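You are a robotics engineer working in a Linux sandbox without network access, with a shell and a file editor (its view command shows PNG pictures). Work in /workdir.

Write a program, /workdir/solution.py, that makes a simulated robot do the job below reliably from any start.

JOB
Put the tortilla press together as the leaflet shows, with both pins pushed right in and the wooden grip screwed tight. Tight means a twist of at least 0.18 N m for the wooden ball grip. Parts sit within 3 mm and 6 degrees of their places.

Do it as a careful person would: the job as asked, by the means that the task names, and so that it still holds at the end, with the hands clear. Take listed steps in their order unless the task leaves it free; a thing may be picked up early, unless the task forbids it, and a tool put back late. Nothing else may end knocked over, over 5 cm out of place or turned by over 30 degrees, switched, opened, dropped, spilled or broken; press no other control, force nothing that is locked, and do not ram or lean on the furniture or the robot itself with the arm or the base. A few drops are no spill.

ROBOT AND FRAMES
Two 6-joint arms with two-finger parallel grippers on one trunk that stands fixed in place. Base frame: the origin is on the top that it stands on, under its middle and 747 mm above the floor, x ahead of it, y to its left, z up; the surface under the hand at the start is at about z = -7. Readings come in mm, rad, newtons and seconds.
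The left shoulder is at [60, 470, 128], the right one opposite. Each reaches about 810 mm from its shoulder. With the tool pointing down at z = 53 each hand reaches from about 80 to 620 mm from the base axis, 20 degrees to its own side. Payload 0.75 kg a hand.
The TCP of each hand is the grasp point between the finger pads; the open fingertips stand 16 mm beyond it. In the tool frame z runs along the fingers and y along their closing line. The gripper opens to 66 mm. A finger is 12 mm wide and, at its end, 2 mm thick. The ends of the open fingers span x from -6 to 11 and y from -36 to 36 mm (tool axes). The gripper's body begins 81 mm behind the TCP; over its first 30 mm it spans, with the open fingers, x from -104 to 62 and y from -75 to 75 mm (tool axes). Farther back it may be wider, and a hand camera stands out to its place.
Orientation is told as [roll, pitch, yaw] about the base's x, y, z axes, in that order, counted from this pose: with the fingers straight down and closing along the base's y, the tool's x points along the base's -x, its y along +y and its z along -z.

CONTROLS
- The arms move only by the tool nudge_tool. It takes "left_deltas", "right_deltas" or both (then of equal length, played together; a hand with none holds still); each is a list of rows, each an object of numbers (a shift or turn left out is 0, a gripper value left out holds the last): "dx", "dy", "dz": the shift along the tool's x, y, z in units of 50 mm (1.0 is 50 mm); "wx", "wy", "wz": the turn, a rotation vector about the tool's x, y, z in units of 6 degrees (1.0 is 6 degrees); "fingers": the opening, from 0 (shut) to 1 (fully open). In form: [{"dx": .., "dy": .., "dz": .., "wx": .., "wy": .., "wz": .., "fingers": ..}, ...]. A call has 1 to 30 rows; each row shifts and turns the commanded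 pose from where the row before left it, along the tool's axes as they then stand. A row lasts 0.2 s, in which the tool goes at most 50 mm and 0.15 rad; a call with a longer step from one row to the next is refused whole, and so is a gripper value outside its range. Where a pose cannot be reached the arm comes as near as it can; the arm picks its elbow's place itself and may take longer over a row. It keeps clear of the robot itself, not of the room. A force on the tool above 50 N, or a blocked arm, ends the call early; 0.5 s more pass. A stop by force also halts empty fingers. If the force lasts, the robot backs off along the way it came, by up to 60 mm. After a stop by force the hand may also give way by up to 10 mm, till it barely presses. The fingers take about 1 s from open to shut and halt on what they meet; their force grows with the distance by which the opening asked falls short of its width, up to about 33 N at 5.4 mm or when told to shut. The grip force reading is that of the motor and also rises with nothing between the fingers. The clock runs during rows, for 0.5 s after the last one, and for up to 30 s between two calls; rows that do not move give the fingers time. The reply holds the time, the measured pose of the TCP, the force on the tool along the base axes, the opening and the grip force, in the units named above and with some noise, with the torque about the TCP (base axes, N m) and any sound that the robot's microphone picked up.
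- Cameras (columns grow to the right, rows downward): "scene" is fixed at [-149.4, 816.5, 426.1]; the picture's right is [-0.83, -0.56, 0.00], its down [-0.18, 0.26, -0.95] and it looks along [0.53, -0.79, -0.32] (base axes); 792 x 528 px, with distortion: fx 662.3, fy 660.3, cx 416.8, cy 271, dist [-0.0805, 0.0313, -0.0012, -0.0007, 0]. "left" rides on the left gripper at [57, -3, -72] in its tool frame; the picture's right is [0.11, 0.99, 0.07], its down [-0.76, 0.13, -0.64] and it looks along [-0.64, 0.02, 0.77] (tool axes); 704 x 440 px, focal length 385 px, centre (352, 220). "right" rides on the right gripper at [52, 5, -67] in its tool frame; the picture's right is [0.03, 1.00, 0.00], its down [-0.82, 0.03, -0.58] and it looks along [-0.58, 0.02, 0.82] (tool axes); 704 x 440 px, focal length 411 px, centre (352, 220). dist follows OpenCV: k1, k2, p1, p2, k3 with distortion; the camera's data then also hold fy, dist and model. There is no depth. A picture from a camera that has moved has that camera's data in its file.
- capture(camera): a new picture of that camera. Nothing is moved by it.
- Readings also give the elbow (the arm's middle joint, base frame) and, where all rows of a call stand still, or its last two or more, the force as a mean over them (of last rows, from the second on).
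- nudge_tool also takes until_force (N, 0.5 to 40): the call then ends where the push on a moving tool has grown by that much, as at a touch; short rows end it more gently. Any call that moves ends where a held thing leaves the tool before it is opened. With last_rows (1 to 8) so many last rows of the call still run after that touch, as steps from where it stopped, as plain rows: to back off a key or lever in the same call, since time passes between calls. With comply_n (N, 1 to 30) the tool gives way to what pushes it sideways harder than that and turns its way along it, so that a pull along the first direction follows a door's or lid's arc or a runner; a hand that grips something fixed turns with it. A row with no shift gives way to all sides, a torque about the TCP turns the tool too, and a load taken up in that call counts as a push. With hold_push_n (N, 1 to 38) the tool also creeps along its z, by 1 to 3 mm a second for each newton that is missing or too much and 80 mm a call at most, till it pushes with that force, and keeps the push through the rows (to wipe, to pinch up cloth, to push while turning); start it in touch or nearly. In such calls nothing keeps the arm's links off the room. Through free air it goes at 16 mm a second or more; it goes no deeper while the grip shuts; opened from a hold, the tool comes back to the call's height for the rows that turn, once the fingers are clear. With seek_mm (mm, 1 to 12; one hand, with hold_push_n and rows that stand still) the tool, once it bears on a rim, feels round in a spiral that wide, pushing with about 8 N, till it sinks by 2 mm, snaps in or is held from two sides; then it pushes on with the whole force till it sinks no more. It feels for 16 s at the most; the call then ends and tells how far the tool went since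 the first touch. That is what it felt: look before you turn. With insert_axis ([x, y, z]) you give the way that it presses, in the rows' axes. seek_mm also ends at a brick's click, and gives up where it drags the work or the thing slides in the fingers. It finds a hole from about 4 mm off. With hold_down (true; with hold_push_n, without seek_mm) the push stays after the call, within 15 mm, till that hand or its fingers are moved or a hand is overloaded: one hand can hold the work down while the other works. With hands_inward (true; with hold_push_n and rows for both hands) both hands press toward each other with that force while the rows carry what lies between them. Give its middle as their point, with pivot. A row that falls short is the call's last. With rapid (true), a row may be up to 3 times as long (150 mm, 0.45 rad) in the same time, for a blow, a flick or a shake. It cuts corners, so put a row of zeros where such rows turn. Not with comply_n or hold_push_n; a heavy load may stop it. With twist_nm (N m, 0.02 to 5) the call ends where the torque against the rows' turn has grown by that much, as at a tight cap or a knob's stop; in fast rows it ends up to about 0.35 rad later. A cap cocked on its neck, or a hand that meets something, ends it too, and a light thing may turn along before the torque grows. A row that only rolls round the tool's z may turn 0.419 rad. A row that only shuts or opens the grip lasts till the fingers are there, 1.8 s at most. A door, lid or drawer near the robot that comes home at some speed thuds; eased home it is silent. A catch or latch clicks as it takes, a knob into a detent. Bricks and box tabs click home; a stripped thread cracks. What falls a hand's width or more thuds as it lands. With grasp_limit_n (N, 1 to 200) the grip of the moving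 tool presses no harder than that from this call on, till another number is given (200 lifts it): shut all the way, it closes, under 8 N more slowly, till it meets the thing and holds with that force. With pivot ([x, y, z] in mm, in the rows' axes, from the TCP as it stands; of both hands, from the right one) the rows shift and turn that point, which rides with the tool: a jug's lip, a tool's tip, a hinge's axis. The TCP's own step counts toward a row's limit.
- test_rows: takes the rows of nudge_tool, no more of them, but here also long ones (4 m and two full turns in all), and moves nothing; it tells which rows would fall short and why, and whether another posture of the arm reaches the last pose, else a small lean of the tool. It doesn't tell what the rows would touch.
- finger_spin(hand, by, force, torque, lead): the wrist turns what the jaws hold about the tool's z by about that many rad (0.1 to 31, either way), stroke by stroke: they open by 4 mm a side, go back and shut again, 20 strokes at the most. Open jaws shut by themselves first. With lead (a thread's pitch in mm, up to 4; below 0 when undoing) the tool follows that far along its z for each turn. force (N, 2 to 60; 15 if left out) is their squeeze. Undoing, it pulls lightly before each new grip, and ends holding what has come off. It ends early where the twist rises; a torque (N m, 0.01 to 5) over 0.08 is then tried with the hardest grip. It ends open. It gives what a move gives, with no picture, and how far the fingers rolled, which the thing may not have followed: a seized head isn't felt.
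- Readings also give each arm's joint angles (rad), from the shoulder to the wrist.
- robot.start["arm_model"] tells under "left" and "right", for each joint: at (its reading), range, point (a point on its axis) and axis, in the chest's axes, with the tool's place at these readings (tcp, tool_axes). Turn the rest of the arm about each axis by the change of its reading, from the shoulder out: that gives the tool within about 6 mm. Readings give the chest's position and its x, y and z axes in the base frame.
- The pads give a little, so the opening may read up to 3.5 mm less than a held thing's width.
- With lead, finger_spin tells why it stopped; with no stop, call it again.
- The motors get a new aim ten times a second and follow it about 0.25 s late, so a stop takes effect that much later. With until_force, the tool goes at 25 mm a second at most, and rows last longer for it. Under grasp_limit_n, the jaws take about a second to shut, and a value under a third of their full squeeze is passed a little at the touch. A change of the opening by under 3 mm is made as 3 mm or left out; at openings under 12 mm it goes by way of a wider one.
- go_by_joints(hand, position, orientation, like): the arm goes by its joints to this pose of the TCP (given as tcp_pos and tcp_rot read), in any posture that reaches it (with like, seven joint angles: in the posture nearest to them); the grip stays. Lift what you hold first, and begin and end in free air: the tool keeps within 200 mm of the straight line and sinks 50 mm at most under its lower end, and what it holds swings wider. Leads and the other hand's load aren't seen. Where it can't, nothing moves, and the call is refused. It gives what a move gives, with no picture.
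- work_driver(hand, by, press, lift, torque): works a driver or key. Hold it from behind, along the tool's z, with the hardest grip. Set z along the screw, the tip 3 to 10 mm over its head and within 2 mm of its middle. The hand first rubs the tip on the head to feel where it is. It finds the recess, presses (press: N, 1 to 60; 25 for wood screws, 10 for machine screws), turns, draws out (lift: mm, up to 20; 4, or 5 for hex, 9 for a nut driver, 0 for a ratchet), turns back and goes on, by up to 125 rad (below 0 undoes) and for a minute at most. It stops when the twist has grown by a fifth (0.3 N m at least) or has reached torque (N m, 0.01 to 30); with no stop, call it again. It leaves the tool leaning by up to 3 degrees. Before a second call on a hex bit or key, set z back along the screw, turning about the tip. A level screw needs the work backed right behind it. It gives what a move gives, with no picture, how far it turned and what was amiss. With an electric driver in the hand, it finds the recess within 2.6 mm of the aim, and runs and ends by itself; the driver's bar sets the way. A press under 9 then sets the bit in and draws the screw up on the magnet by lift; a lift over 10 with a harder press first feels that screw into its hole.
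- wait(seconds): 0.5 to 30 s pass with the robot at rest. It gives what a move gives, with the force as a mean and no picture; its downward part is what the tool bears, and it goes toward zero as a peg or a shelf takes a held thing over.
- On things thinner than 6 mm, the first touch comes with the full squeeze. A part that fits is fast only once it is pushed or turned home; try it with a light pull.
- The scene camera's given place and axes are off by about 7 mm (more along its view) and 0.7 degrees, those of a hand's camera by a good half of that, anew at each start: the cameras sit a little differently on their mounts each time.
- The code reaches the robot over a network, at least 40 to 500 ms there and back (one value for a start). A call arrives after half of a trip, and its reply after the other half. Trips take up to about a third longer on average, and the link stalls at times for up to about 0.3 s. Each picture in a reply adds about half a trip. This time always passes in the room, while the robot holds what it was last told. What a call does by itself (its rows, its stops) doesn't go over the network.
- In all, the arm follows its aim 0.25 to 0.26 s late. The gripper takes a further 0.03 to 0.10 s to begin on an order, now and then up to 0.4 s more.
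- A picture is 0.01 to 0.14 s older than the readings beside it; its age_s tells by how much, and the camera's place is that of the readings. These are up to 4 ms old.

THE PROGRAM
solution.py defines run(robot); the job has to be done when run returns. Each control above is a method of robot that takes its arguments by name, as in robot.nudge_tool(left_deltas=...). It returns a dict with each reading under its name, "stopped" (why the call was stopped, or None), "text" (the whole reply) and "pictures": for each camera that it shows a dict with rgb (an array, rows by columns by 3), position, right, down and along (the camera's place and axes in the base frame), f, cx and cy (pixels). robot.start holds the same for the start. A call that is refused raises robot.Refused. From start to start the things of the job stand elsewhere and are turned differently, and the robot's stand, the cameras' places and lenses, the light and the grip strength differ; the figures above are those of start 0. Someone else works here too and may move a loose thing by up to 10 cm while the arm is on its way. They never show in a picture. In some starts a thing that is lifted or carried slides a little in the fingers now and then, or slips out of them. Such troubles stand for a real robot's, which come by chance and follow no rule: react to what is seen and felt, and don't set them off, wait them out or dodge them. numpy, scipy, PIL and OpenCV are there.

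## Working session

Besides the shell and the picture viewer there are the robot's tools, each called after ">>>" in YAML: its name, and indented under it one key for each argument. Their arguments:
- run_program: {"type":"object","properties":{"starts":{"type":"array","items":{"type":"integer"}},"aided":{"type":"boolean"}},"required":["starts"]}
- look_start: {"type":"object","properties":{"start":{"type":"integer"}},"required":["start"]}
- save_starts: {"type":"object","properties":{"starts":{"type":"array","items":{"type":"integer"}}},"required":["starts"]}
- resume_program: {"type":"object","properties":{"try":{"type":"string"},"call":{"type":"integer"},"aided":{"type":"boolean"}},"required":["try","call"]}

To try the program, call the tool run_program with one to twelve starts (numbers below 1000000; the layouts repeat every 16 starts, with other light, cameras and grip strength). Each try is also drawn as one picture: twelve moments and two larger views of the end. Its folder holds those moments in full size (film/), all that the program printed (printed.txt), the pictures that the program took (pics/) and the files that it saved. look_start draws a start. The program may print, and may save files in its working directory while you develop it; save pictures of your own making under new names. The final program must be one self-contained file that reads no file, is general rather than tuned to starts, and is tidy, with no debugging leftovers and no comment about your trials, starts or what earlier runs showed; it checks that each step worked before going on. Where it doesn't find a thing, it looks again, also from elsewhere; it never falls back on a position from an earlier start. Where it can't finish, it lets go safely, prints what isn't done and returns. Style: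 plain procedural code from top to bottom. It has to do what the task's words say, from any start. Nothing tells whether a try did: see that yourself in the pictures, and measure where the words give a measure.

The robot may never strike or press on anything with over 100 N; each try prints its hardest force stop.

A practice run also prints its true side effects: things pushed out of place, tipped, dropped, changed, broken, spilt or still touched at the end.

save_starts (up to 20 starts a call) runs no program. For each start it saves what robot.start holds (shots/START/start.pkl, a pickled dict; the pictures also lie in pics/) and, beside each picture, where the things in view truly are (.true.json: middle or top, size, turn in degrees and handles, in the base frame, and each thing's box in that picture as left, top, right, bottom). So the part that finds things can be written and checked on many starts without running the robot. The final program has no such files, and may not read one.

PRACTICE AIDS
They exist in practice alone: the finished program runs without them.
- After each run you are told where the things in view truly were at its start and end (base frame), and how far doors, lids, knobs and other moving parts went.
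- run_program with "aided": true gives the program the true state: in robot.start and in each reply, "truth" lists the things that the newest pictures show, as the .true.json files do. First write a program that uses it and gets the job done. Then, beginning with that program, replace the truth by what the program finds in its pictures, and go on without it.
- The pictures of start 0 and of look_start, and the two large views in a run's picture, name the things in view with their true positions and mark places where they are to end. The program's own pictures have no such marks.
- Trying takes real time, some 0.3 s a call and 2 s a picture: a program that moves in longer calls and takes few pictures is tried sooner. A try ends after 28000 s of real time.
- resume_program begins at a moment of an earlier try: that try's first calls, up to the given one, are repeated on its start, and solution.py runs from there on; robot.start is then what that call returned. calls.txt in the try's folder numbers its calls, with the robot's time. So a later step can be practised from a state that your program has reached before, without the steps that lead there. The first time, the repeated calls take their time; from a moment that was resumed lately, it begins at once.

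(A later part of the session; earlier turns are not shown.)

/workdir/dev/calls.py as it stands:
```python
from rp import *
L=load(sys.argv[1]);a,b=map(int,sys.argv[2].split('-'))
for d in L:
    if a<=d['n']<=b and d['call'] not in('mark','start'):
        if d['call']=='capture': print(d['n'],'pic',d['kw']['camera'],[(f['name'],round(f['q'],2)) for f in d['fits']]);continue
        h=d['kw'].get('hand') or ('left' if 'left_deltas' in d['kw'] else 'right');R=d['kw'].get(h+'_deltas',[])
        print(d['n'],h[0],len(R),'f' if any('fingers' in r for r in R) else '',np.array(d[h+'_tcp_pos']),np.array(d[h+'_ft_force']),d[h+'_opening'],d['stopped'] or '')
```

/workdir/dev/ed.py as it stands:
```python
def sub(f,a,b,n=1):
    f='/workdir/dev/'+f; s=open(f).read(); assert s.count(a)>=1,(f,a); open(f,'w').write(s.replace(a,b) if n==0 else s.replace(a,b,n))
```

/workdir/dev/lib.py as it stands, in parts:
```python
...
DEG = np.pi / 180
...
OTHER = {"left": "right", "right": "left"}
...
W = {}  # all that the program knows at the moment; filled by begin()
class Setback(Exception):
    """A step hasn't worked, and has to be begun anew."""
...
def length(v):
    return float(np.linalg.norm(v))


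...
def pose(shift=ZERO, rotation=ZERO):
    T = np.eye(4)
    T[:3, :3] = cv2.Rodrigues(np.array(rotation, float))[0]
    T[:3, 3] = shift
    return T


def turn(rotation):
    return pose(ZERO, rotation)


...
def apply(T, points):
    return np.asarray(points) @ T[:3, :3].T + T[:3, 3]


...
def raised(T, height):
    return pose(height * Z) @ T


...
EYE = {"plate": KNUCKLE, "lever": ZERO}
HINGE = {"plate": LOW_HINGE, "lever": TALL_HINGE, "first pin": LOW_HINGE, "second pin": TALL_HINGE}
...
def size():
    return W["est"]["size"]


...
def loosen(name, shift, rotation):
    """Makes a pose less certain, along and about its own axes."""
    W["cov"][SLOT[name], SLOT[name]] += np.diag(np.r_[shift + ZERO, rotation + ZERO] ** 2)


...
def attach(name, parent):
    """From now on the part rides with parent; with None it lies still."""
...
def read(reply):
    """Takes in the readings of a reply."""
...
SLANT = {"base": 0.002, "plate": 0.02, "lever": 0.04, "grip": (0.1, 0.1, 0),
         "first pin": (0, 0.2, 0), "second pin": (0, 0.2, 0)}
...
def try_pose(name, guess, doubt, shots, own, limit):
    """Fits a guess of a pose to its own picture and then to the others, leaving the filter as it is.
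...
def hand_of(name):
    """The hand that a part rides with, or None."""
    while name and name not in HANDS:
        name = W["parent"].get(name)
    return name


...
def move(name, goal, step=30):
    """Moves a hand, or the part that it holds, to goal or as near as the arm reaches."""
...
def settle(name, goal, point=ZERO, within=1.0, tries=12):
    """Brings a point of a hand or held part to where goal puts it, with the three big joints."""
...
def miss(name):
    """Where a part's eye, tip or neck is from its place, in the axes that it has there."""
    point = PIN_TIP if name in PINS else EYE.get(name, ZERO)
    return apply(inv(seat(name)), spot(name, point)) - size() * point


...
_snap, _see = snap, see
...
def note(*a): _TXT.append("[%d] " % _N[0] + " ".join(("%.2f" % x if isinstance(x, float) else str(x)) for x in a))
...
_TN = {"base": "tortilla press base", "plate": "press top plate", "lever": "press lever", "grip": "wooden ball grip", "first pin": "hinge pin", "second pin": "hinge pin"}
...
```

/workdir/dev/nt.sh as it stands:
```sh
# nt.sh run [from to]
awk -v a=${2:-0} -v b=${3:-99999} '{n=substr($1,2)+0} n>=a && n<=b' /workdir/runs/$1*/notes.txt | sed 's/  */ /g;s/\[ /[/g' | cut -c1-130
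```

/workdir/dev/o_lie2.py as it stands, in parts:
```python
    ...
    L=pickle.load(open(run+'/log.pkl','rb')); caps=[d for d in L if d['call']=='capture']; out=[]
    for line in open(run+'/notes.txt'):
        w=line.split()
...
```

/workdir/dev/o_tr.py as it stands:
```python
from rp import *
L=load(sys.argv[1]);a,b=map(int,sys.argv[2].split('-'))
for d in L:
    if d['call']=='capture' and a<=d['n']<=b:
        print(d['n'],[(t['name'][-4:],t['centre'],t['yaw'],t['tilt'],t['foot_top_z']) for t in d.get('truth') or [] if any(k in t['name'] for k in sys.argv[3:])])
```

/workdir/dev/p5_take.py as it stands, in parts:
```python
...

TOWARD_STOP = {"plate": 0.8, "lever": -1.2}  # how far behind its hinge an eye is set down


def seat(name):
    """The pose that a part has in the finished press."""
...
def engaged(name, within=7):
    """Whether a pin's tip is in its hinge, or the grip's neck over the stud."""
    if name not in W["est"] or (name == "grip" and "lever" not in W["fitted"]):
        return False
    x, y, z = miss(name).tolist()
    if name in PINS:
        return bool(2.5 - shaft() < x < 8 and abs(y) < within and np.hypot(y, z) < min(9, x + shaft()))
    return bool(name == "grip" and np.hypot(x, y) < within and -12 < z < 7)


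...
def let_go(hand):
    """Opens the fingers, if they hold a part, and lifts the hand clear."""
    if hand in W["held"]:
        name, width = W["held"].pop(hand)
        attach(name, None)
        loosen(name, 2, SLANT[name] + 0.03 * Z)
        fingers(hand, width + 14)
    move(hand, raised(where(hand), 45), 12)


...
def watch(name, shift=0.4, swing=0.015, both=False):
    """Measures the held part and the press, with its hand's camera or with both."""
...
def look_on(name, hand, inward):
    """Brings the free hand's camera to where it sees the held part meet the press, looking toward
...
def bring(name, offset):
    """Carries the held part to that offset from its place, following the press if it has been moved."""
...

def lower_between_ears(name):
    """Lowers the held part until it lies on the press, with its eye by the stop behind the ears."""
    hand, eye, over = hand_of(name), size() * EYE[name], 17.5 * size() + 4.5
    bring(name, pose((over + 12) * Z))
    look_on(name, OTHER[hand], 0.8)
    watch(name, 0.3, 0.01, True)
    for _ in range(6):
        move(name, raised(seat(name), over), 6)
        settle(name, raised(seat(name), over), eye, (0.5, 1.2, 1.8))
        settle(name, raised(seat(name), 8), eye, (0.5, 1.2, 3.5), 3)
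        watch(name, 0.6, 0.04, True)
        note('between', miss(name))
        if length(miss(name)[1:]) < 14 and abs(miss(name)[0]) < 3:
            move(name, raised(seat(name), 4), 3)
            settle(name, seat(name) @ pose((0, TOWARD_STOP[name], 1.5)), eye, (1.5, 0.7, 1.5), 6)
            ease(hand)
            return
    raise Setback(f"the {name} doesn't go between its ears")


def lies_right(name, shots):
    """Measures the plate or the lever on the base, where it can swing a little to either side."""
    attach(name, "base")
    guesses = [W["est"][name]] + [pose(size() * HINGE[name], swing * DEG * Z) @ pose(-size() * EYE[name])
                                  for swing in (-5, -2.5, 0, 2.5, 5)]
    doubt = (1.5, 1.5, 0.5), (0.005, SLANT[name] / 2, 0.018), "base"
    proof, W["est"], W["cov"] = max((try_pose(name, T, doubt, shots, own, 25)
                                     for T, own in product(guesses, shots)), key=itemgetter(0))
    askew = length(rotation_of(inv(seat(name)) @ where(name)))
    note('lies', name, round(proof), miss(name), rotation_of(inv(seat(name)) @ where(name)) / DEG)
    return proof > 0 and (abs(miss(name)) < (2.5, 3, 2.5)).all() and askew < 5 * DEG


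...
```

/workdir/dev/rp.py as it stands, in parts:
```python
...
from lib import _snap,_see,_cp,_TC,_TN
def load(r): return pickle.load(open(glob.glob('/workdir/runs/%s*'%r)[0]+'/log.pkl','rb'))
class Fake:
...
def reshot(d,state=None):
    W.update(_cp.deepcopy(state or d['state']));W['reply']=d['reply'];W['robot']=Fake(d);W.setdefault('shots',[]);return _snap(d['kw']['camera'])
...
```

```bash
cd /workdir/dev; cat o_board.py | head -20; python3 o_board.py 046_start131 046_start172 | cut -c1-200; sh nt.sh 046_start131 330 900 | grep -v -E 'push|not seen' | cut -c1-120 | head -70
```

```text
from rp import *
import os
for run in sorted(glob.glob('/workdir/runs/%s*'%sys.argv[1])):
    run=os.path.basename(run); L=load(run); last={}; out=[]; big=[]
    for d in L[1:]:
        for t in d.get('truth') or []:
            if t['name'] in ('green drying board','tortilla press leaflet'):
                c=np.array(t['centre'])
                if t['name'] in last and length(c-last[t['name']][0])>2.5: out.append('%s %d-%d %s'%(t['name'][-5:],last[t['name']][1],d['n'],(c-last[t['name']][0])[:2]))
                if t['name'] not in last or length(c-last[t['name']][0])>2.5: last[t['name']]=[c,d['n']]
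                if d['call']=='capture': last[t['name']][1]=d['n']
        if d['call']=='nudge_tool':
            for h in HANDS:
                if h+'_deltas' in d['kw'] and length(d[h+'_ft_force'])>33: big.append('%d%s%d'%(d['n'],h[0],length(d[h+'_ft_force'])))
    print(run,out,' '.join(big))
046_start131 ['board 320-327 [ 35. -89.]', 'aflet 320-327 [26. -7.]'] 116l39 295l34 296l44 682l48
[339] located base True [98.5 -150.8 0.5] [-0. -0. 1.] [0.25, 0.28]
[343] located base True [-1.5 -0.5 -0.7] [-0. -0. 1.] [0.24, 0.25]
[343] lies plate 40 [-1. 0.2 0.5] [0.2 0.2 -2.6]
[343] == base known t=569
[353] located lever True [1.6 2.7 -2.2] [0. 0. 1.] [0.33, 0.43, 0.3, 0.36]
[353] slide [365.1 -128.3 -64.3] ('right', -100, 6, array([267.3, -11. ]), -121)
[356] steady left [295. 305. 23.9] -6.24
[364] pressing [0.8 -0.4 1.1] [-3.4 2. 16.8]
[374] blocked (7, 7) [-1.1 0.9 6.4] [0.6 5.2 4.2]
[392] blocked (2.5, 2.5) [0.8 1.3 7.2] [4.4 6.8 8.4]
[394] closed on base 1.30 [1. 0.2 7.3]
[411] located base True [-1.6 -1.5 0.2] [-0. 0. 1.] [0.18, 0.29]
[415] located base True [-0.7 0.3 0. ] [-0. 0. 1.] [0.19, 0.31]
[421] located base True [0.4 -2.2 -0. ] [-0. 0. 1.] [0.22, 0.25]
[421] lies plate 36 [0.2 -0.1 0.2] [-0.1 0.1 -3.1]
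[421] slid [267.6 -16.2 -122.2]
[421] slide [267.6 -16.2 -122.2] ('left', -100, 8, array([247.6, -36.2]), -92)
[424] steady right [195. -332.5 23.9] -4.58
[432] pressing [0.9 1. 1.7] [-0.3 -1.7 17.3]
[442] blocked (7, 7) [-0.1 -0.4 6.6] [-3.5 16.3 16.5]
[458] blocked (2.5, 2.5) [-1.3 -0.9 6.7] [-2.5 1.1 10.5]
[460] closed on base 1.30 [-1.9 -0.2 7.3]
[479] located base True [2.3 0.2 -0.1] [-0. -0. 1.] [0.21, 0.25]
[485] located base True [0.3 1.3 -0.2] [-0. -0. 1.] [0.27, 0.3]
[485] lies plate 25 [0.5 -0. 0.6] [0.1 0. -3.1]
[485] slid [246. -36.5 -91.7]
[493] located lever True [-116.1 86.6 0.3] [-0. 0. 1.] [0.42, 0.41, 0.52, 0.0]
[501] located lever True [-0.2 0.3 2.1] [0. 0. 1.] [0.43, 0.48, 0.4, 0.39]
[512] closed on lever 1.10 [0.3 -0.6 -0.4]
[514] == lever held t=878
[528] between [-0.3 1.3 8.1]
[535] lies lever 21 [0.4 -0.2 0. ] [0.2 0.5 0.5]
[535] == lever t=903
[541] located second pin False [0. 0. 0.] [0. 0. 1.] [0.03, 0.03]
[553] located second pin False [0. 0. 0.] [0.1 -0. 1. ] [0.26, 0.17]
[567] located second pin False [0. 0. 0.] [0.2 -0. 1. ] [0.08, 0.21]
[581] located second pin False [0. 0. 0.] [0.3 -0. 1. ] [0.0, 0.01]
[598] located second pin False [0. 0. 0.] [-0.3 -0. 0.9] [0.06, 0.03]
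[610] located second pin False [0. 0. 0.] [0.1 -0. 1. ] [0.28, 0.11]
[610] == setback t=1048
[620] located base True [0.2 -0.8 -0.1] [-0. -0. 1.] [0.35, 0.34]
[620] lies lever 24 [0.6 -0.8 0. ] [-0. 0.3 0.4]
[620] lies plate 31 [0.3 -0.1 0.7] [0.1 0. -3. ]
[620] == base known t=1067
[624] located second pin True [10. 10.3 -2. ] [0. -0. 1.] [0.15, 0.26]
[628] located second pin False [0. 0. 0.] [0. -0. 1.] [0.09, 0.18]
[640] located second pin True [9.9 15.2 -0.2] [-0.1 -0. 1. ] [0.13, 0.24]
[644] located second pin False [0. 0. 0.] [-0.1 -0. 1. ] [0.19, 0.07]
[658] located second pin True [4.2 -18.7 23.3] [0.1 -0. 1. ] [0.43, 0.3]
[668] closed on second pin -1.30 [-0.5 1.1 -0.1]
[669] == second pin held t=1158
[675] hold down [-37. -46.5 31.7] 25
[682] pressing [-3.7 1.4 0.7] [-4.9 9.9 47.6]
[714] checked second pin [-0.7 0.1 0. ]
[714] == second pin t=1219
[720] located base True [-0.3 -1. 0. ] [-0. -0. 1.] [0.28, 0.27]
[720] lies lever 22 [-0.7 -0.2 -0. ] [0. -1.3 0.2]
[720] lies plate 39 [0.4 0.5 0.6] [0.1 0.1 -1.2]
[724] located grip True [21.8 -85.4 0.1] [0. -0. 1.] [0.37, 0.37]
[728] located grip True [-0.4 1.2 0.9] [0. -0. 1.] [0.39, 0.42]
[728] slide [244.7 -34.4 -95.4] ('right', 71, 7, array([254. , -8.3]), -78)
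[730] steady left [295. 317.5 23.5] -6.11
[738] pressing [2.5 -1. 1. ] [-4.8 3.2 16.3]
[749] closed on lever 1.10 [0. 0. 0.2]
[768] located base True [0.6 -2. 0. ] [-0. -0. 1.] [0.28, 0.2]
[774] located base True [0.5 -0.8 -0. ] [-0. 0. 1.] [0.23, 0.28]
[774] lies lever 28 [-0.8 -0.2 0.8] [-0.2 -0.7 4.5]
[774] lies plate 38 [1.1 0.5 1.1] [0.1 0.1 -1.3]
[774] slid [260.7 -11.1 -78.7]
[778] located grip True [-0.1 -0.3 -0.5] [0. -0. 1.] [0.46, 0.34]
```

```bash
cd /workdir/dev; sh nt.sh 046_start131 235 335 | cut -c1-120; python3 calls.py 046_start131 304-331; python3 o_tr.py 046_start131 305-345 base lever pin | cut -c1-260
```

```text
[237] between [-1.2 -1.6 5.2]
[249] lies lever 15 [-1.3 0.2 0.6] [0.3 0.4 -0. ]
[249] == lever t=416
[255] located second pin True [3.8 7.4 -4.6] [0. 0. 1.] [0.26, 0.31]
[265] closed on second pin -1.40 [-0.3 0.1 1. ]
[267] == second pin held t=452
[285] entered [3.4 0.4 1.5]
[287] push [-43.8 0.4 1.5] 11 [266.1 31. -112.4]
[289] push [-43.2 0.4 0.4] 12 [266.2 31.9 -112.8]
[289] hold down [-47.6 -40.2 31.7] 14
[296] pressing [-3. 0.3 -1.3] [-4.9 17.4 40.3]
[299] push [-40.2 0.4 0. ] 7 [265.9 31. -112.8]
[301] push [-38.9 0.4 0.1] 14 [265.7 31. -113. ]
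[303] push [-36.9 0.3 0. ] 17 [266.1 31. -113.1]
[305] push [-32.2 0.3 0.1] 18 [266. 30.6 -113.1]
[307] push [-30. 0.2 -0. ] 16 [266.1 31. -113.1]
[309] push [-30.1 0.3 0.1] 24 [265.8 31.4 -113.6]
[311] push [-30.2 0.4 0.1] 27 [265.3 31.4 -114.3]
[313] push [-29.8 0.4 0. ] 27 [264.1 31.5 -115.9]
[320] not seen 320 base 0.16
[322] == setback t=521
[327] ! stopped in row 19 (right hand): the held thing left the tool; the commanded pose is now the measured one
[327] == setback t=536
304 r 2  [142.7  11.9  74.5] [ -3.9 -17.4  -0.7] 17.4 
305 pic right [('base', 0.33), ('second pin', 0.33)]
306 r 2  [143.6  14.5  74.2] [ -3.5 -16.2   0.6] 17.4 
307 pic right [('base', 0.32), ('second pin', 0.34)]
308 r 2  [143.6  15.9  73.6] [ -7.1 -23.2   2. ] 17.4 
309 pic right [('base', 0.33), ('second pin', 0.32)]
310 r 2  [143.2  17.3  73.9] [ -8.4 -26.1   0. ] 17.4 
311 pic right [('base', 0.31), ('second pin', 0.35)]
312 r 2  [143.3  20.8  73.9] [ -7.3 -26.1  -1.6] 17.4 
313 pic right [('base', 0.31), ('second pin', 0.37)]
314 r 5  [143.3  21.5  74.4] [-0.7  0.  -0.4] 17.4 
315 r 7  [140.9  10.5  76. ] [ 5.7 18.6 -4.7] 17.4 
316 pic right [('second pin', 0.33), ('base', 0.36)]
317 r 7  [140.7  -7.6  75.8] [ 7.7 21.8 -6.5] 17.6 
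318 pic right [('second pin', 0.25), ('base', 0.18)]
319 r 7  [140.3 -26.4  76. ] [12.1 23.  -8.3] 19.0 
320 pic right [('second pin', 0.2), ('base', 0.16)]
321 l 8  [240.2  88.6  56.2] [ 0.3 -0.8 -0.8] 3.6 
322 l 5  [238.1  89.4 102.7] [-1.5 -0.1 -3.4] 3.6 
323 l 2  [237.1  89.2 104.1] [-0.5 -1.4  0. ] 3.6 
324 l 5  [235.8  91.2 149.1] [ 0.4 -0.5 -2.7] 3.6 
325 l 22  [299.5 399.9 172.6] [ 2.8 -1.6  1. ] 3.6 
326 r 3  [130.8 -33.3  76.6] [ 0.2  0.7 -7.7] 18.6 
327 r 19  [ 320.  -279.3   61.7] [-0.5 -0.2  0.1] 0.0 stopped in row 19 (right hand): the held thing left the tool; the commanded pose is now the measured one
328 r 2 f [ 320.2 -280.3   61.6] [-1.  -1.5 -0.1] 31.0 
329 r 5  [ 318.6 -280.6  107. ] [ 0.3  0.2 -2.2] 31.0 
330 l 1  [299.8 399.6 169.8] [-3.3  1.4 -1.5] 3.6 
331 r 2  [ 319.2 -281.4  107.2] [-0.7 -1.2  0.1] 31.0 
305 [('base', [268.0, 33.0, 40.0], -113.0, 0, [7.0, 74.0]), (' pin', [359.0, -18.0, 38.0], -112.0, 11, [26.0, 49.0]), ('ever', [277.0, 29.0, 68.0], -113.0, 0, [54.0, 81.0]), (' pin', [156.0, 34.0, 65.0], -113.0, 9, [53.0, 76.0])]
307 [('base', [268.0, 33.0, 40.0], -113.0, 0, [7.0, 74.0]), (' pin', [359.0, -18.0, 38.0], -112.0, 11, [26.0, 49.0]), ('ever', [277.0, 29.0, 68.0], -113.0, 0, [54.0, 81.0]), (' pin', [156.0, 36.0, 64.0], -113.0, 9, [53.0, 76.0])]
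309 [('base', [268.0, 33.0, 40.0], -113.0, 0, [7.0, 74.0]), (' pin', [358.0, -19.0, 38.0], -113.0, 11, [26.0, 49.0]), ('ever', [277.0, 30.0, 68.0], -114.0, 0, [55.0, 81.0]), (' pin', [156.0, 37.0, 64.0], -113.0, 9, [53.0, 75.0])]
311 [('base', [267.0, 34.0, 40.0], -114.0, 0, [7.0, 74.0]), (' pin', [357.0, -20.0, 38.0], -113.0, 11, [26.0, 49.0]), ('ever', [277.0, 30.0, 68.0], -114.0, 0, [55.0, 81.0]), (' pin', [156.0, 39.0, 64.0], -114.0, 9, [53.0, 75.0])]
313 [('base', [266.0, 34.0, 40.0], -116.0, 0, [7.0, 74.0]), (' pin', [354.0, -22.0, 38.0], -115.0, 11, [26.0, 49.0]), ('ever', [276.0, 30.0, 68.0], -116.0, 0, [55.0, 81.0]), (' pin', [156.0, 42.0, 64.0], -114.0, 9, [53.0, 76.0])]
316 [('base', [267.0, 29.0, 40.0], -113.0, 0, [7.0, 74.0]), (' pin', [357.0, -23.0, 38.0], -112.0, 11, [26.0, 49.0]), ('ever', [276.0, 25.0, 68.0], -113.0, 0, [54.0, 81.0]), (' pin', [155.0, 31.0, 65.0], -115.0, 10, [53.0, 77.0])]
318 [('base', [266.0, 22.0, 40.0], -108.0, 0, [7.0, 74.0]), (' pin', [360.0, -20.0, 38.0], -109.0, 11, [26.0, 49.0]), ('ever', [275.0, 20.0, 68.0], -108.0, 0, [55.0, 81.0]), (' pin', [153.0, 14.0, 65.0], -112.0, 9, [53.0, 77.0])]
320 [('base', [264.0, 14.0, 40.0], -103.0, 0, [7.0, 74.0]), (' pin', [361.0, -20.0, 38.0], -105.0, 11, [26.0, 49.0]), ('ever', [274.0, 15.0, 68.0], -102.0, 0, [55.0, 81.0]), (' pin', [152.0, -3.0, 65.0], -107.0, 11, [53.0, 77.0])]
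337 [('base', [368.0, -128.0, 40.0], -64.0, 0, [7.0, 74.0]), (' pin', [466.0, -93.0, 38.0], -65.0, 11, [26.0, 49.0]), ('ever', [376.0, -122.0, 68.0], -63.0, 0, [55.0, 81.0]), (' pin', [294.0, -211.0, 63.0], -65.0, 10, [49.0, 76.0])]
339 [('base', [368.0, -128.0, 40.0], -64.0, 0, [7.0, 74.0]), (' pin', [466.0, -93.0, 38.0], -65.0, 11, [26.0, 49.0]), ('ever', [376.0, -122.0, 68.0], -63.0, 0, [55.0, 81.0]), (' pin', [294.0, -211.0, 63.0], -65.0, 10, [50.0, 76.0])]
341 [('base', [368.0, -128.0, 40.0], -64.0, 0, [7.0, 74.0]), (' pin', [466.0, -93.0, 38.0], -65.0, 11, [26.0, 49.0]), ('ever', [376.0, -122.0, 68.0], -63.0, 0, [55.0, 81.0]), (' pin', [294.0, -211.0, 63.0], -65.0, 10, [50.0, 76.0])]
343 [('base', [368.0, -128.0, 40.0], -64.0, 0, [7.0, 74.0]), (' pin', [466.0, -93.0, 38.0], -65.0, 11, [26.0, 49.0]), ('ever', [376.0, -122.0, 68.0], -63.0, 0, [55.0, 81.0]), (' pin', [294.0, -211.0, 63.0], -65.0, 10, [50.0, 76.0])]
```

```bash
cd /workdir/dev; cat > o_rl.py <<'E'
# o_rl.py run a-b : true plate / lever middle in base axes
from rp import *
L=load(sys.argv[1]); a,b=map(int,sys.argv[2].split('-'))
for d in L:
    if d['call']=='capture' and a<=d['n']<=b:
        T={t['name']:t for t in d.get('truth') or []}
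        if _TN['base'] not in T: continue
        B=T[_TN['base']]; R=turn(-B['yaw']*DEG*Z)
        print(d['n'],B['centre'][:2],B['yaw'],*[(k[0],apply(R,np.subtract(T[_TN[k]]['centre'],B['centre'])).round(1).tolist(),T[_TN[k]]['yaw']-B['yaw']) for k in('plate','lever') if _TN[k] in T])
E
python3 o_rl.py 046_start131 230-303; python3 calls.py 046_start131 283-299;  python3 rp.py 3 046_start131:248,249,309
```

```text
230 [268.0, 31.0] -111.0 ('p', [2.2, 13.7, 1.0], 1.0) ('l', [0.1, 5.4, 56.0], -1.0)
231 [268.0, 31.0] -111.0 ('p', [2.2, 13.7, 1.0], 1.0) ('l', [0.1, 5.4, 56.0], -1.0)
236 [268.0, 31.0] -111.0 ('p', [2.2, 13.7, 1.0], 1.0) ('l', [-1.0, 8.2, 32.0], -1.0)
237 [268.0, 31.0] -111.0 ('p', [2.2, 13.7, 1.0], 1.0) ('l', [-1.0, 8.2, 32.0], -1.0)
248 [268.0, 31.0] -111.0 ('p', [2.2, 13.7, 1.0], 1.0) ('l', [-1.4, 9.1, 28.0], 0.0)
249 [268.0, 31.0] -111.0 ('p', [2.2, 13.7, 1.0], 1.0) ('l', [-1.4, 9.1, 28.0], 0.0)
253 [268.0, 31.0] -111.0 ('p', [2.2, 13.7, 1.0], 1.0) ('l', [-1.4, 9.1, 28.0], 0.0)
255 [268.0, 31.0] -111.0 ('p', [2.2, 13.7, 1.0], 1.0) ('l', [-1.4, 9.1, 28.0], 0.0)
257 [268.0, 31.0] -111.0 ('p', [2.2, 13.7, 1.0], 1.0) ('l', [-1.4, 9.1, 28.0], 0.0)
267 [268.0, 31.0] -111.0 ('p', [2.2, 13.7, 1.0], 1.0) ('l', [-1.4, 9.1, 28.0], 0.0)
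269 [268.0, 31.0] -111.0 ('p', [2.2, 13.7, 1.0], 1.0) ('l', [-1.4, 9.1, 28.0], 0.0)
275 [268.0, 31.0] -111.0 ('p', [2.2, 13.7, 1.0], 1.0) ('l', [-1.4, 9.1, 28.0], 0.0)
285 [268.0, 32.0] -112.0 ('p', [2.0, 13.7, 1.0], 2.0) ('l', [-0.6, 9.5, 28.0], 0.0)
287 [268.0, 33.0] -112.0 ('p', [2.9, 14.1, 1.0], 1.0) ('l', [-0.6, 9.5, 28.0], 0.0)
289 [268.0, 33.0] -113.0 ('p', [1.8, 13.8, 1.0], 2.0) ('l', [-0.8, 9.5, 28.0], 0.0)
297 [268.0, 33.0] -113.0 ('p', [3.6, 14.6, 1.0], 2.0) ('l', [0.2, 9.8, 28.0], 0.0)
299 [268.0, 33.0] -113.0 ('p', [3.6, 14.6, 1.0], 2.0) ('l', [0.2, 9.8, 28.0], 0.0)
301 [268.0, 33.0] -113.0 ('p', [3.6, 14.6, 1.0], 2.0) ('l', [0.2, 9.8, 28.0], 0.0)
303 [268.0, 33.0] -113.0 ('p', [3.6, 14.6, 1.0], 2.0) ('l', [0.2, 9.8, 28.0], 0.0)
283 r 1  [138.6  -3.   76.4] [-1.3 -6.2  0.4] 17.4 
284 r 1  [138.4  -2.4  76.7] [-2.4 -6.   0.4] 17.4 
285 pic right [('second pin', 0.39), ('base', 0.32)]
286 r 2  [138.9  -0.2  75.8] [ -0.7 -11.6   3.9] 17.4 
287 pic right [('base', 0.33), ('second pin', 0.4)]
288 r 2  [138.6   2.4  75.9] [ -1.6 -12.5   1.6] 17.4 
289 pic right [('base', 0.35), ('second pin', 0.44)]
290 l 2 f [298.8 400.8 169.2] [-2.3 -0.5 -2.2] 3.6 
291 l 25  [252.3 104.4  56. ] [0.9 0.3 2.5] 3.6 
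292 l 2  [250.6 102.3  57.1] [ 0.6 -0.3 -2.2] 3.6 
293 l 4  [248.8 100.3  56.1] [-5.   6.2  5.5] 3.4 
294 l 3  [249.6  99.8  55.4] [-5.7  7.  18.2] 2.2 
295 l 3  [249.7  99.6  55.2] [-8.  10.7 31.5] 1.7 
296 l 3  [249.6  99.3  55.2] [-4.9 17.4 40.3] 2.0 
297 pic right [('base', 0.34), ('second pin', 0.43)]
298 r 2  [139.3   4.1  75.3] [-1.7 -7.  -3.7] 17.4 
299 pic right [('base', 0.34), ('second pin', 0.45)]
```

View /tmp/m.png

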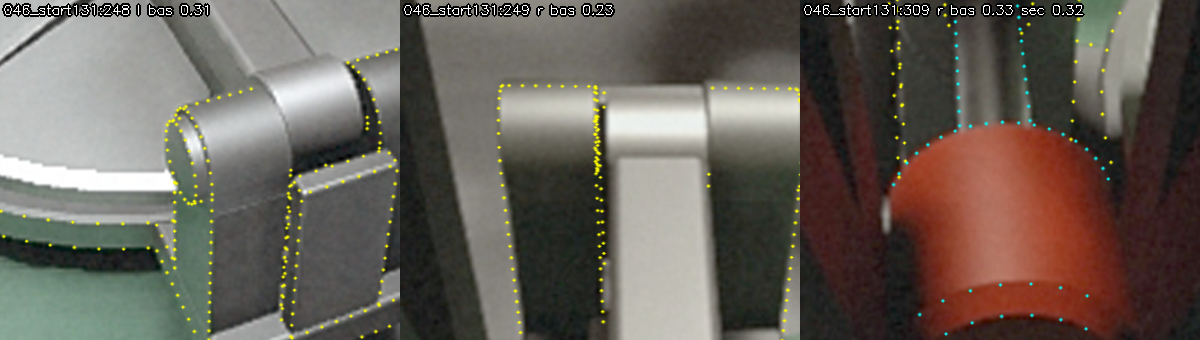

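```bash
cd /workdir/dev; python3 calls.py 046_start131 235-248; cat > o_al.py <<'E'
# true vs measured offset along the base after laying
from rp import *
import re
R={'plate':[],'lever':[]}
for run in sorted(sum([glob.glob('/workdir/runs/%s*'%a) for a in sys.argv[1:]],[])):
    if not os.path.exists(run+'/log.pkl'): continue
    L=pickle.load(open(run+'/log.pkl','rb')); C={d['n']:d for d in L if d['call']=='capture'}; N=open(run+'/notes.txt').read()
    def tr(n,k):
        T={t['name']:t for m in (n-1,n) for t in C[m].get('truth') or []}; B=T[_TN['base']]; s=C[n]['state']['est']['size']
        return apply(turn(-B['yaw']*DEG*Z),np.subtract(T[_TN[k]]['centre'],B['centre']))[1]-s*(13.4 if k=='plate' else 5.4)
    for a,ma,b,k,mb in re.findall(r'\[(\d+)\] between \[([^\]]*)\]\n(?:[^\n]*(?:not seen|!)[^\n]*\n)*\[(\d+)\] lies (\w+) \S+ \[([^\]]*)\]',N):
        R[k].append((int(run.split('start')[1]),float(ma.split()[1]),tr(int(a),k),float(mb.split()[1]),tr(int(b),k)))
for k,v in R.items():
    v=np.array(v); print(k,len(v),'between true-meas: mean %.1f sd %.1f'%((v[:,2]-v[:,1]).mean(),(v[:,2]-v[:,1]).std()),'| after: true mean %.1f sd %.1f, true-meas mean %.1f sd %.1f'%(v[:,4].mean(),v[:,4].std(),(v[:,4]-v[:,3]).mean(),(v[:,4]-v[:,3]).std()))
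    print(' true',np.sort(v[:,4])); print(v[abs(v[:,4])>1.9])
E
python3 o_al.py 041 042 044 045 046
```

```text
235 r 1  [274.1  28.6  82.6] [-2.2 -6.7 -2.5] 15.0 
236 pic left [('lever', 0.24), ('base', 0.29)]
237 pic right [('lever', 0.34), ('base', 0.22), ('plate', 0.32)]
238 r 3  [274.4  27.8  80.9] [3.  9.2 1.3] 15.0 
239 r 2  [274.6  27.8  80.8] [-0.5  1.2  3. ] 15.0 
240 r 2  [274.6  27.8  80.8] [-2.8 -6.3  1.6] 15.0 
241 r 2  [275.3  28.3  78.9] [-3.8 -6.1  2.1] 15.0 
242 r 2  [275.3  28.4  78.9] [-1.2 -1.8  4.9] 15.0 
243 r 2  [275.3  28.4  78.8] [ 0.8  1.  10. ] 15.0 
244 r 2  [275.3  28.4  78.8] [-0.2 -1.1  9.3] 15.0 
245 r 4  [275.8  28.9  79. ] [-0.5 -4.5 -2.8] 15.0 
246 r 2 f [276.3  30.4  79.1] [ 0.7  2.1 -0.1] 29.0 
247 r 5  [276.4  30.2 125.4] [ 0.4  0.5 -2.4] 29.0 
248 pic left [('base', 0.31)]
plate 60 between true-meas: mean -0.2 sd 0.7 | after: true mean 0.1 sd 0.8, true-meas mean -0.1 sd 0.5
 true [-4.2 -1.2 -0.7 -0.7 -0.7 -0.6 -0.5 -0.5 -0.5 -0.4 -0.4 -0.3 -0.3 -0.3 -0.3 -0.2 -0.2 -0.2 -0.2 -0.2 -0.1 -0.1 -0.1 -0.  -0.  -0.  -0.   0.   0.   0.1  0.2  0.2  0.2  0.2  0.3  0.3  0.4  0.4  0.5
  0.5  0.5  0.5  0.6  0.6  0.6  0.7  0.7  0.8  0.8  0.8  0.9  1.   1.   1.1  1.1  1.1  1.2  1.2  1.5  1.5]
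[[140.    1.2  -2.9  -3.4  -4.2]]
lever 65 between true-meas: mean 0.8 sd 1.4 | after: true mean 0.5 sd 1.3, true-meas mean 0.3 sd 1.1
 true [-1.6 -1.4 -1.3 -1.  -0.8 -0.8 -0.8 -0.8 -0.8 -0.7 -0.7 -0.7 -0.7 -0.6 -0.6 -0.6 -0.6 -0.5 -0.4 -0.4 -0.3 -0.3 -0.3 -0.2 -0.2 -0.2 -0.1 -0.   0.   0.   0.1  0.2  0.2  0.3  0.3  0.4  0.5  0.5  0.6
  0.6  0.6  0.7  0.8  0.8  1.   1.   1.   1.2  1.2  1.3  1.4  1.4  1.6  1.7  2.   2.4  2.5  2.5  2.6  2.7  2.9  3.2  3.4  3.6  3.7]
[[ 77.   -1.8   0.7   1.3   2.9]
 [ 80.   -0.8   1.6   3.7   2.6]
 [ 90.    0.   -0.5   1.5   2. ]
 [ 92.    0.1   2.4   1.3   3.6]
 [100.   -0.8   1.2   1.    3.2]
 [ 98.    0.5   4.    1.    3.7]
 [113.   -0.9  -0.7   2.6   2.5]
 [140.   -2.3   1.7   1.7   2.4]
 [118.    0.    0.5   0.1   2.5]
 [119.   -5.3  -1.4   1.5   2.7]
 [131.   -1.6   2.5   0.2   3.4]]
```

```bash
cd /workdir/dev; cat > /tmp/o.py <<'E'
import sys; sys.path.insert(0,'/workdir/dev')
from rp import *
lib.see=_see
for r in ('046_start131','044_start98','042_start92','044_start100','046_start118','046_start117','046_start120'):
    L=load(r); caps=[d for d in L if d['call']=='capture']
    n=[int(l.split()[0][1:-1]) for l in open(glob.glob('/workdir/runs/'+r)[0]+'/notes.txt') if 'lies lever' in l][0]
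    ds=[d for d in caps if d['n']<=n][-2:]; fs=[f for f in ds[-1]['fits'] if f['name']=='base']
    shots=[reshot(d,{**fs[-1]['before'],'joints':d['state']['joints']}) for d in ds]; _see(shots[-1],'base'); name='lever'
    attach(name,'base'); doubt = (1.5, 1.5, 0.5), (0.005, SLANT[name] / 2, 0.018), "base"; E,C=W['est'],W['cov']; out=[]
    for y in (-1.5,0,2,3.5,5):
        W['est'],W['cov']=E,C
        p,W['est'],W['cov']=max((try_pose(name,pose(size()*HINGE[name]+y*Y,sw*DEG*Z),doubt,shots,own,25) for sw in (-2.5,0,2.5) for own in shots),key=itemgetter(0))
        out.append('%.1f: L %.1f y %.1f'%(y,p,miss(name)[1]))
    print(r,' | '.join(out))
E
python3 /tmp/o.py
```

```text
046_start131 -1.5: L 14.5 y -0.7 | 0.0: L 14.4 y -0.6 | 2.0: L 15.4 y 0.4 | 3.5: L 15.5 y 0.6 | 5.0: L 15.5 y 0.7
044_start98 -1.5: L 14.6 y 0.5 | 0.0: L 14.8 y 1.0 | 2.0: L 14.8 y 1.5 | 3.5: L 14.5 y 1.6 | 5.0: L 14.2 y 4.1
042_start92 -1.5: L 14.8 y 0.1 | 0.0: L 16.8 y 1.3 | 2.0: L 16.6 y 1.5 | 3.5: L 16.3 y 1.6 | 5.0: L 16.2 y 1.7
044_start100 -1.5: L 15.3 y 0.6 | 0.0: L 15.7 y 1.1 | 2.0: L 14.7 y 1.7 | 3.5: L 14.7 y 2.6 | 5.0: L 15.3 y 2.8
046_start118 -1.5: L 15.8 y -0.3 | 0.0: L 16.0 y -0.4 | 2.0: L 17.5 y 0.1 | 3.5: L 15.2 y 0.1 | 5.0: L 15.2 y 0.3
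046_start117 -1.5: L 11.5 y -0.3 | 0.0: L 11.5 y -0.3 | 2.0: L 11.5 y -0.2 | 3.5: L 11.3 y -0.2 | 5.0: L 11.3 y -0.1
046_start120 -1.5: L 24.3 y -0.3 | 0.0: L 20.6 y 0.1 | 2.0: L 20.7 y 0.5 | 3.5: L 20.7 y 0.6 | 5.0: L 20.7 y 0.9
```

```bash
cd /workdir/dev; sh nt.sh 046_start172 255 790 | grep -v -E 'push|located base|lies plate|base known' | cut -c1-140 | head -90
```

```text
[261] checked first pin [-1.3 0. 0.2]
[261] == first pin t=444
[269] located lever True [0.1 -1.3 0.8] [-1. 0. -0.] [0.44, 0.51, 0.46, 0.46]
[282] closed on lever 0.40 [-0.4 0.4 0.6]
[284] == lever held t=488
[300] closed on lever 1.20 [-1.1 -0.4 1.1]
[304] == handed over t=522
[313] not seen 313 base 0.00
[324] not seen 324 base 0.00
[324] between [-0.7 0.7 15.8]
[330] not seen 330 base 0.00
[330] between [0.2 -0.1 16.1]
[335] not seen 335 base 0.00
[335] between [-0.2 -0.6 16. ]
[341] not seen 341 base 0.00
[341] between [-0.1 -0. 16.1]
[346] not seen 346 base 0.00
[346] between [0.5 0.1 16.3]
[351] not seen 351 base 0.00
[351] between [-0.9 0.1 16.6]
[351] == setback t=583
[380] located lever True [-0.6 3.5 -8.3] [0. -0. 1.] [0.36, 0.34, 0.49, 0.45]
[390] closed on lever 0.80 [0.4 0.1 -0.8]
[392] == lever held t=672
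[413] between [1.8 0.3 18.1]
[420] not seen 420 base 0.00
[420] between [-0.8 -1.1 8.1]
[428] lies lever 30 [0.1 -0.7 -0.2] [-0.2 0.3 -0.5]
[428] == lever t=713
[434] located second pin True [-2.7 7.8 1.1] [0. -0. 1.] [0.4, 0.37]
[436] not seen 436 second pin 0.03
[436] == setback t=735
[447] lies lever 21 [0. -3.8 0. ] [0.2 -1.7 -0.8]
[447] == setback t=753
[465] located lever True [2.7 -1.7 -0.6] [0. 0. 1.] [0.41, 0.39, 0.33, 0.32]
[475] closed on lever 0.80 [-0.3 1.2 -1.2]
[477] == lever held t=823
[478] ! stopped in row 1 (left hand): the held thing left the tool; the commanded pose is now the measured one
[478] == setback t=824
[499] located lever True [-2.7 10.6 -71.5] [-1. -0. 0.] [0.0, 0.12, 0.25, 0.0]
[507] located lever True [-102.1 58.6 9.8] [1. -0. 0.1] [0.54, 0.0, 0.0, 0.13]
[515] located lever False [0. 0. 0.] [1. -0. 0.1] [0.2, 0.06, 0.18, 0.14]
[531] located lever True [84.7 -158.4 16.5] [1. 0. -0.] [0.4, 0.0, 0.0, 0.0]
[539] located lever True [70.4 3.9 -14.3] [0. 0. 1.] [0.0, 0.08, 0.2, 0.32]
[547] located lever False [0. 0. 0.] [0. 0. 1.] [0.0, 0.09, 0.05, 0.16]
[547] == setback t=961
[566] located lever False [0. 0. 0.] [0. 0. 1.] [0.0, 0.06, 0.04, 0.14]
[582] located lever True [81.6 -244.7 44.1] [1. 0.1 -0.2] [0.6, 0.14, 0.0, 0.0]
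[590] located lever False [0. 0. 0.] [1. 0.1 -0.2] [0.08, 0.03, 0.04, 0.04]
[608] located lever False [0. 0. 0.] [0. -0. 1.] [0.03, 0.06, 0.08, 0.05]
[625] located lever False [0. 0. 0.] [1. 0. 0.] [0.28, 0.35, 0.37, 0.14]
[644] located lever False [0. 0. 0.] [1. -0. 0.1] [0.26, 0.35, 0.17, 0.17]
[644] == setback t=1154
[657] ! right hand out of reach, approached as far as the arm can: row 6 (row 6: the arm would meet the robot's body; short by 6.0
[659] ! right hand out of reach, approached as far as the arm can: row 3 (row 3: the arm would meet the robot's body; short by 8.0
[662] located lever True [28.7 475.6 56.1] [-1. 0. -0.1] [0.54, 0.53, 0.13, 0.0]
[670] located lever False [0. 0. 0.] [-1. 0. -0.1] [0.1, 0.07, 0.08, 0.08]
[681] ! right hand out of reach, approached as far as the arm can: row 6 (row 6: the arm would meet the robot's body; short by 10.
[683] ! right hand out of reach, approached as far as the arm can: row 13 (row 13: the arm would meet the robot's body; short by 6
[686] located lever True [58.8 601.7 50.5] [0.1 -0.1 1. ] [0.0, 0.6, 0.0, 0.0]
[694] located lever True [-96.1 86.6 -56. ] [1. -0. 0.1] [0.12, 0.38, 0.23, 0.0]
[701] located lever True [6. -55. 3.4] [-1. -0.1 0.2] [0.14, 0.13, 0.45, 0.45]
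[710] located lever True [-11.3 14.8 -20.4] [0.1 0.1 1. ] [0.01, 0.2, 0.18, 0.38]
[710] == setback t=1300
[724] ! left hand out of reach, approached as far as the arm can: row 6 (row 6: the arm would meet the robot's body; short by 20.0
[729] located lever False [0. 0. 0.] [0.1 0.1 1. ] [0.05, 0.12, 0.04, 0.03]
[745] located lever True [1.8 -1.5 1.9] [0.5 -0.1 0.9] [0.34, 0.34, 0.37, 0.37]
[756] closed on lever 1.20 [0.1 -0.6 0.1]
[758] == lever held t=1406
[772] not seen 772 base 0.00
[772] between [-0.9 -0.6 7.1]
[781] lies lever 30 [-0. -1. 0.] [0. -0.8 -0.5]
[781] == lever t=1432
[787] located second pin True [-91.2 16.5 1.6] [-0.1 -0. 1. ] [0.32, 0.23]
```

```bash
cd /workdir/dev; python3 o_tr.py 046_start172 1-790 base lever | awk '{k=$0; sub(/^[0-9]+ /,"",k); if(k!=p) print; p=k}' | cut -c1-140 | head -60; sh nt.sh 046_start172 0 160 | grep -v located | cut -c1-150;  python3 rp.py 0.5 046_start172:324,325,493,499,505,507
```

```text
2 [('base', [275.0, -2.0, 39.0], 5.0, 0, [6.0, 71.0]), ('ever', [412.0, -130.0, 19.0], -8.0, 0, [6.0, 32.0])]
77 [('base', [237.0, 75.0, 39.0], -87.0, 0, [6.0, 71.0]), ('ever', [441.0, -135.0, 8.0], 81.0, 90, [-9.0, 24.0])]
171 [('base', [256.0, 96.0, 39.0], -107.0, 0, [6.0, 71.0]), ('ever', [441.0, -135.0, 8.0], 81.0, 90, [-9.0, 24.0])]
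218 [('base', [256.0, 97.0, 39.0], -107.0, 0, [6.0, 71.0]), ('ever', [441.0, -135.0, 8.0], 81.0, 90, [-9.0, 24.0])]
244 [('base', [257.0, 97.0, 39.0], -107.0, 0, [6.0, 71.0]), ('ever', [441.0, -135.0, 8.0], 81.0, 90, [-9.0, 24.0])]
284 [('base', [257.0, 97.0, 39.0], -107.0, 0, [6.0, 71.0]), ('ever', [438.0, -137.0, 33.0], 163.0, 94, [18.0, 49.0])]
290 [('base', [257.0, 97.0, 39.0], -107.0, 0, [6.0, 71.0]), ('ever', [288.0, 7.0, 245.0], 111.0, 46, [206.0, 284.0])]
304 [('base', [257.0, 97.0, 39.0], -107.0, 0, [6.0, 71.0]), ('ever', [288.0, 7.0, 243.0], 111.0, 45, [204.0, 282.0])]
309 [('base', [257.0, 97.0, 39.0], -107.0, 0, [6.0, 71.0]), ('ever', [260.0, 92.0, 105.0], -107.0, 4, [84.0, 127.0])]
323 [('base', [257.0, 97.0, 39.0], -107.0, 0, [6.0, 71.0]), ('ever', [263.0, 93.0, 73.0], -106.0, 6, [48.0, 98.0])]
329 [('base', [257.0, 97.0, 39.0], -107.0, 0, [6.0, 71.0]), ('ever', [262.0, 92.0, 75.0], -107.0, 5, [52.0, 98.0])]
334 [('base', [257.0, 97.0, 39.0], -107.0, 0, [6.0, 71.0]), ('ever', [262.0, 92.0, 77.0], -107.0, 4, [57.0, 98.0])]
340 [('base', [257.0, 97.0, 39.0], -107.0, 0, [6.0, 71.0]), ('ever', [263.0, 94.0, 73.0], -106.0, 6, [48.0, 98.0])]
345 [('base', [257.0, 97.0, 39.0], -107.0, 0, [6.0, 71.0]), ('ever', [262.0, 93.0, 76.0], -106.0, 5, [54.0, 98.0])]
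350 [('base', [257.0, 97.0, 39.0], -107.0, 0, [6.0, 71.0]), ('ever', [263.0, 94.0, 74.0], -107.0, 5, [51.0, 98.0])]
351 [('base', [257.0, 97.0, 39.0], -107.0, 0, [6.0, 71.0]), ('ever', [263.0, 93.0, 74.0], -107.0, 5, [51.0, 98.0])]
368 [('base', [257.0, 97.0, 39.0], -107.0, 0, [6.0, 71.0]), ('ever', [401.0, 243.0, 19.0], 0.0, 0, [6.0, 32.0])]
392 [('base', [257.0, 97.0, 39.0], -107.0, 0, [6.0, 71.0]), ('ever', [400.0, 245.0, 48.0], 0.0, 1, [34.0, 61.0])]
396 [('base', [257.0, 97.0, 39.0], -107.0, 0, [6.0, 71.0]), ('ever', [263.0, 96.0, 90.0], -106.0, 0, [77.0, 103.0])]
412 [('base', [257.0, 97.0, 39.0], -107.0, 0, [6.0, 71.0]), ('ever', [262.0, 92.0, 73.0], -107.0, 6, [48.0, 98.0])]
419 [('base', [257.0, 97.0, 39.0], -107.0, 0, [6.0, 71.0]), ('ever', [261.0, 95.0, 72.0], -107.0, 1, [56.0, 88.0])]
427 [('base', [257.0, 97.0, 39.0], -107.0, 0, [6.0, 71.0]), ('ever', [261.0, 94.0, 65.0], -108.0, 0, [53.0, 78.0])]
477 [('base', [257.0, 97.0, 39.0], -107.0, 0, [6.0, 71.0]), ('ever', [264.0, 105.0, 69.0], -101.0, 42, [43.0, 96.0])]
706 [('base', [257.0, 97.0, 39.0], -107.0, 0, [6.0, 71.0]), ('ever', [264.0, 105.0, 70.0], -102.0, 32, [43.0, 97.0])]
758 [('base', [257.0, 97.0, 39.0], -107.0, 0, [6.0, 71.0]), ('ever', [262.0, 106.0, 98.0], -102.0, 29, [71.0, 126.0])]
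761 [('base', [257.0, 97.0, 39.0], -107.0, 0, [6.0, 71.0]), ('ever', [264.0, 93.0, 95.0], -107.0, 2, [81.0, 110.0])]
764 [('base', [257.0, 97.0, 39.0], -107.0, 0, [6.0, 71.0]), ('ever', [264.0, 93.0, 95.0], -106.0, 2, [81.0, 110.0])]
771 [('base', [257.0, 97.0, 39.0], -107.0, 0, [6.0, 71.0]), ('ever', [262.0, 96.0, 71.0], -107.0, 1, [55.0, 86.0])]
780 [('base', [257.0, 97.0, 39.0], -107.0, 0, [6.0, 71.0]), ('ever', [262.0, 95.0, 65.0], -108.0, 0, [53.0, 78.0])]
[27] == base known t=61
[40] slide [276. -2. 4.5] ('right', -97, 7, array([240.3, 67. ]), -92)
[43] steady left [220. 355. 25.3] -4.66
[51] pressing [2.3 -1.7 3.4] [-1.1 -0.6 17. ]
[61] closed on base 1.80 [0.1 1.2 -0.5]
[85] slid [237.4 73.1 -86.7]
[99] closed on plate 0.90 [-0.2 -0.9 -0.4]
[101] == plate held t=204
[107] not seen 107 base 0.00
[110] not seen 110 base 0.00
[116] not seen 116 base 0.00
[116] between [0.1 -1.3 9.1]
[123] lies plate 41 [0.6 0.5 0.4] [0.1 0. -0.1]
[123] == plate t=232
[136] slide [237.8 72.2 -86.5] ('left', -97, 7, array([254.8, 90.2]), -108)
[138] steady right [170. -332.5 25.7] -4.26
[146] pressing [2.8 0.8 2.3] [-2.3 -0.9 16.8]
[155] closed on base 1.70 [0.4 0.1 1.2]
```

View /tmp/m.png

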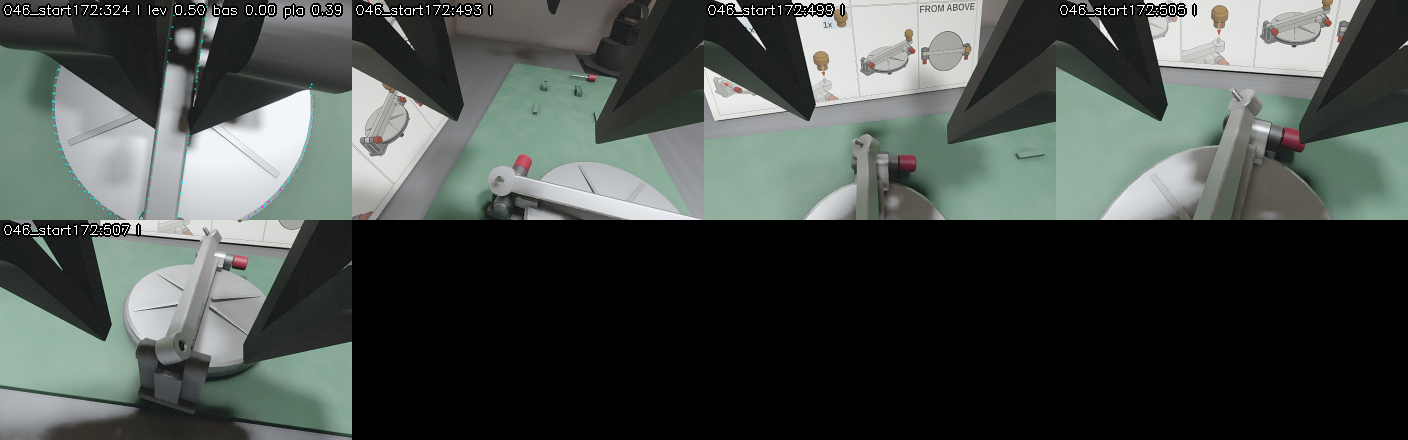

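```bash
cd /workdir/dev; cp p[0-9]_*.py ../old/; python3 - <<'E'
from ed import sub
f='p5_take.py'
sub(f,'''TOWARD_STOP = {"plate": 0.8, "lever": -1.2}  # how far behind its hinge an eye is set down
''','''TOWARD_STOP = {"plate": 0.8, "lever": -1.2}  # how far behind its hinge an eye is set down
LEEWAY = {"plate": (2.5, 3, 2.5), "lever": (3, 5, 2.5)}  # how far off its hinge an eye may seem to lie
PIN_OF = {"plate": "first pin", "lever": "second pin"}
''')
sub(f,'''    """Whether a pin's tip is in its hinge, or the grip's neck over the stud."""
    if name not in W["est"]''','''    """Whether the pin's tip is in the part's hinge, or the grip's neck over the stud."""
    name = PIN_OF.get(name, name)
    if name not in W["est"]''')
sub(f,'''    return bool(name == "grip" and np.hypot(x, y) < within and -12 < z < 7)''','''    return bool(np.hypot(x, y) < within and -12 < z < 7)''')
sub(f,'''        attach(name, None)
        loosen(name, 2, SLANT''','''        attach(name, "base" if engaged(name) else None)
        loosen(name, 2, SLANT''')
old=open(f).read(); a=old.index('def lower_between_ears'); b=old.index('def lies_right')
sub(f,old[a:b],'''def lower_between_ears(name):
    """Brings the held part's eye down between its ears, a little to either side if it lands on one.
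    Gives the pose in which the part is to be set down."""
    eye, over, goal = size() * EYE[name], 17.5 * size() + 4.5, seat(name)
    if not engaged(name):
        bring(name, pose((over + 12) * Z))
    look_on(name, OTHER[hand_of(name)], 0.8)
    watch(name, 0.3, 0.01, True)
    for aside in (0, 0, -1.4, 1.4, -2.8, 2.8, None):
        if length(miss(name)[1:]) < 14 and abs(miss(name)[0]) < 4:
            return goal
        if aside is None:
            raise Setback(f"the {name} doesn't go between its ears")
        goal = seat(name) @ pose(aside * X)
        move(name, raised(goal, over), 6)
        settle(name, raised(goal, over), eye, (0.5, 1.2, 1.8))
        settle(name, raised(goal, 8), eye, (0.5, 1.2, 3.5), 3)
        watch(name, 0.6, 0.04, True)
        note('between', miss(name))


''')
E
grep -n 'engaged(' p*.py
```

```text
p5_take.py:28:def engaged(name, within=7):
p5_take.py:188:    if not engaged(name):
p5_take.py:201:        attach(name, "base" if engaged(name) else None)
p5_take.py:255:    if not engaged(name):
p5_take.py:294:        if name in W["fitted"] and not lies_right(name, shots) and on_top(name) and not engaged(pin):
p6_slide.py:87:    handles = [("base", 49, HINGE[pin] + Z - X) for pin in PINS if not engaged(pin)]
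p6_slide.py:88:    handles += [("lever", 13.2, np.array([0, 65, 53]))] * engaged("second pin")
p6_slide.py:157:             if not (engaged(part) or (part in W["est"] and length((middle(part) - middle("base"))[:2]) < 70))]
p6_slide.py:159:        if all(awkwardness(base_state()[None], part_points(loose), step)[0] < 12 + 50 * engaged(name)
p7_pins.py:32:        if seen and engaged(name, 2.5):
p7_pins.py:93:    home = engaged(name) and out < 10
p7_pins.py:127:    if not engaged(name):
p7_pins.py:130:        if not engaged(name) and on_top(name):
p8_grip.py:20:        if seen and engaged("grip", 3):
p8_grip.py:62:            return engaged("grip")
p8_grip.py:94:    if not engaged("grip"):
p9_run.py:25:        if opening(hand) < 0.45 * width or engaged(name):
```

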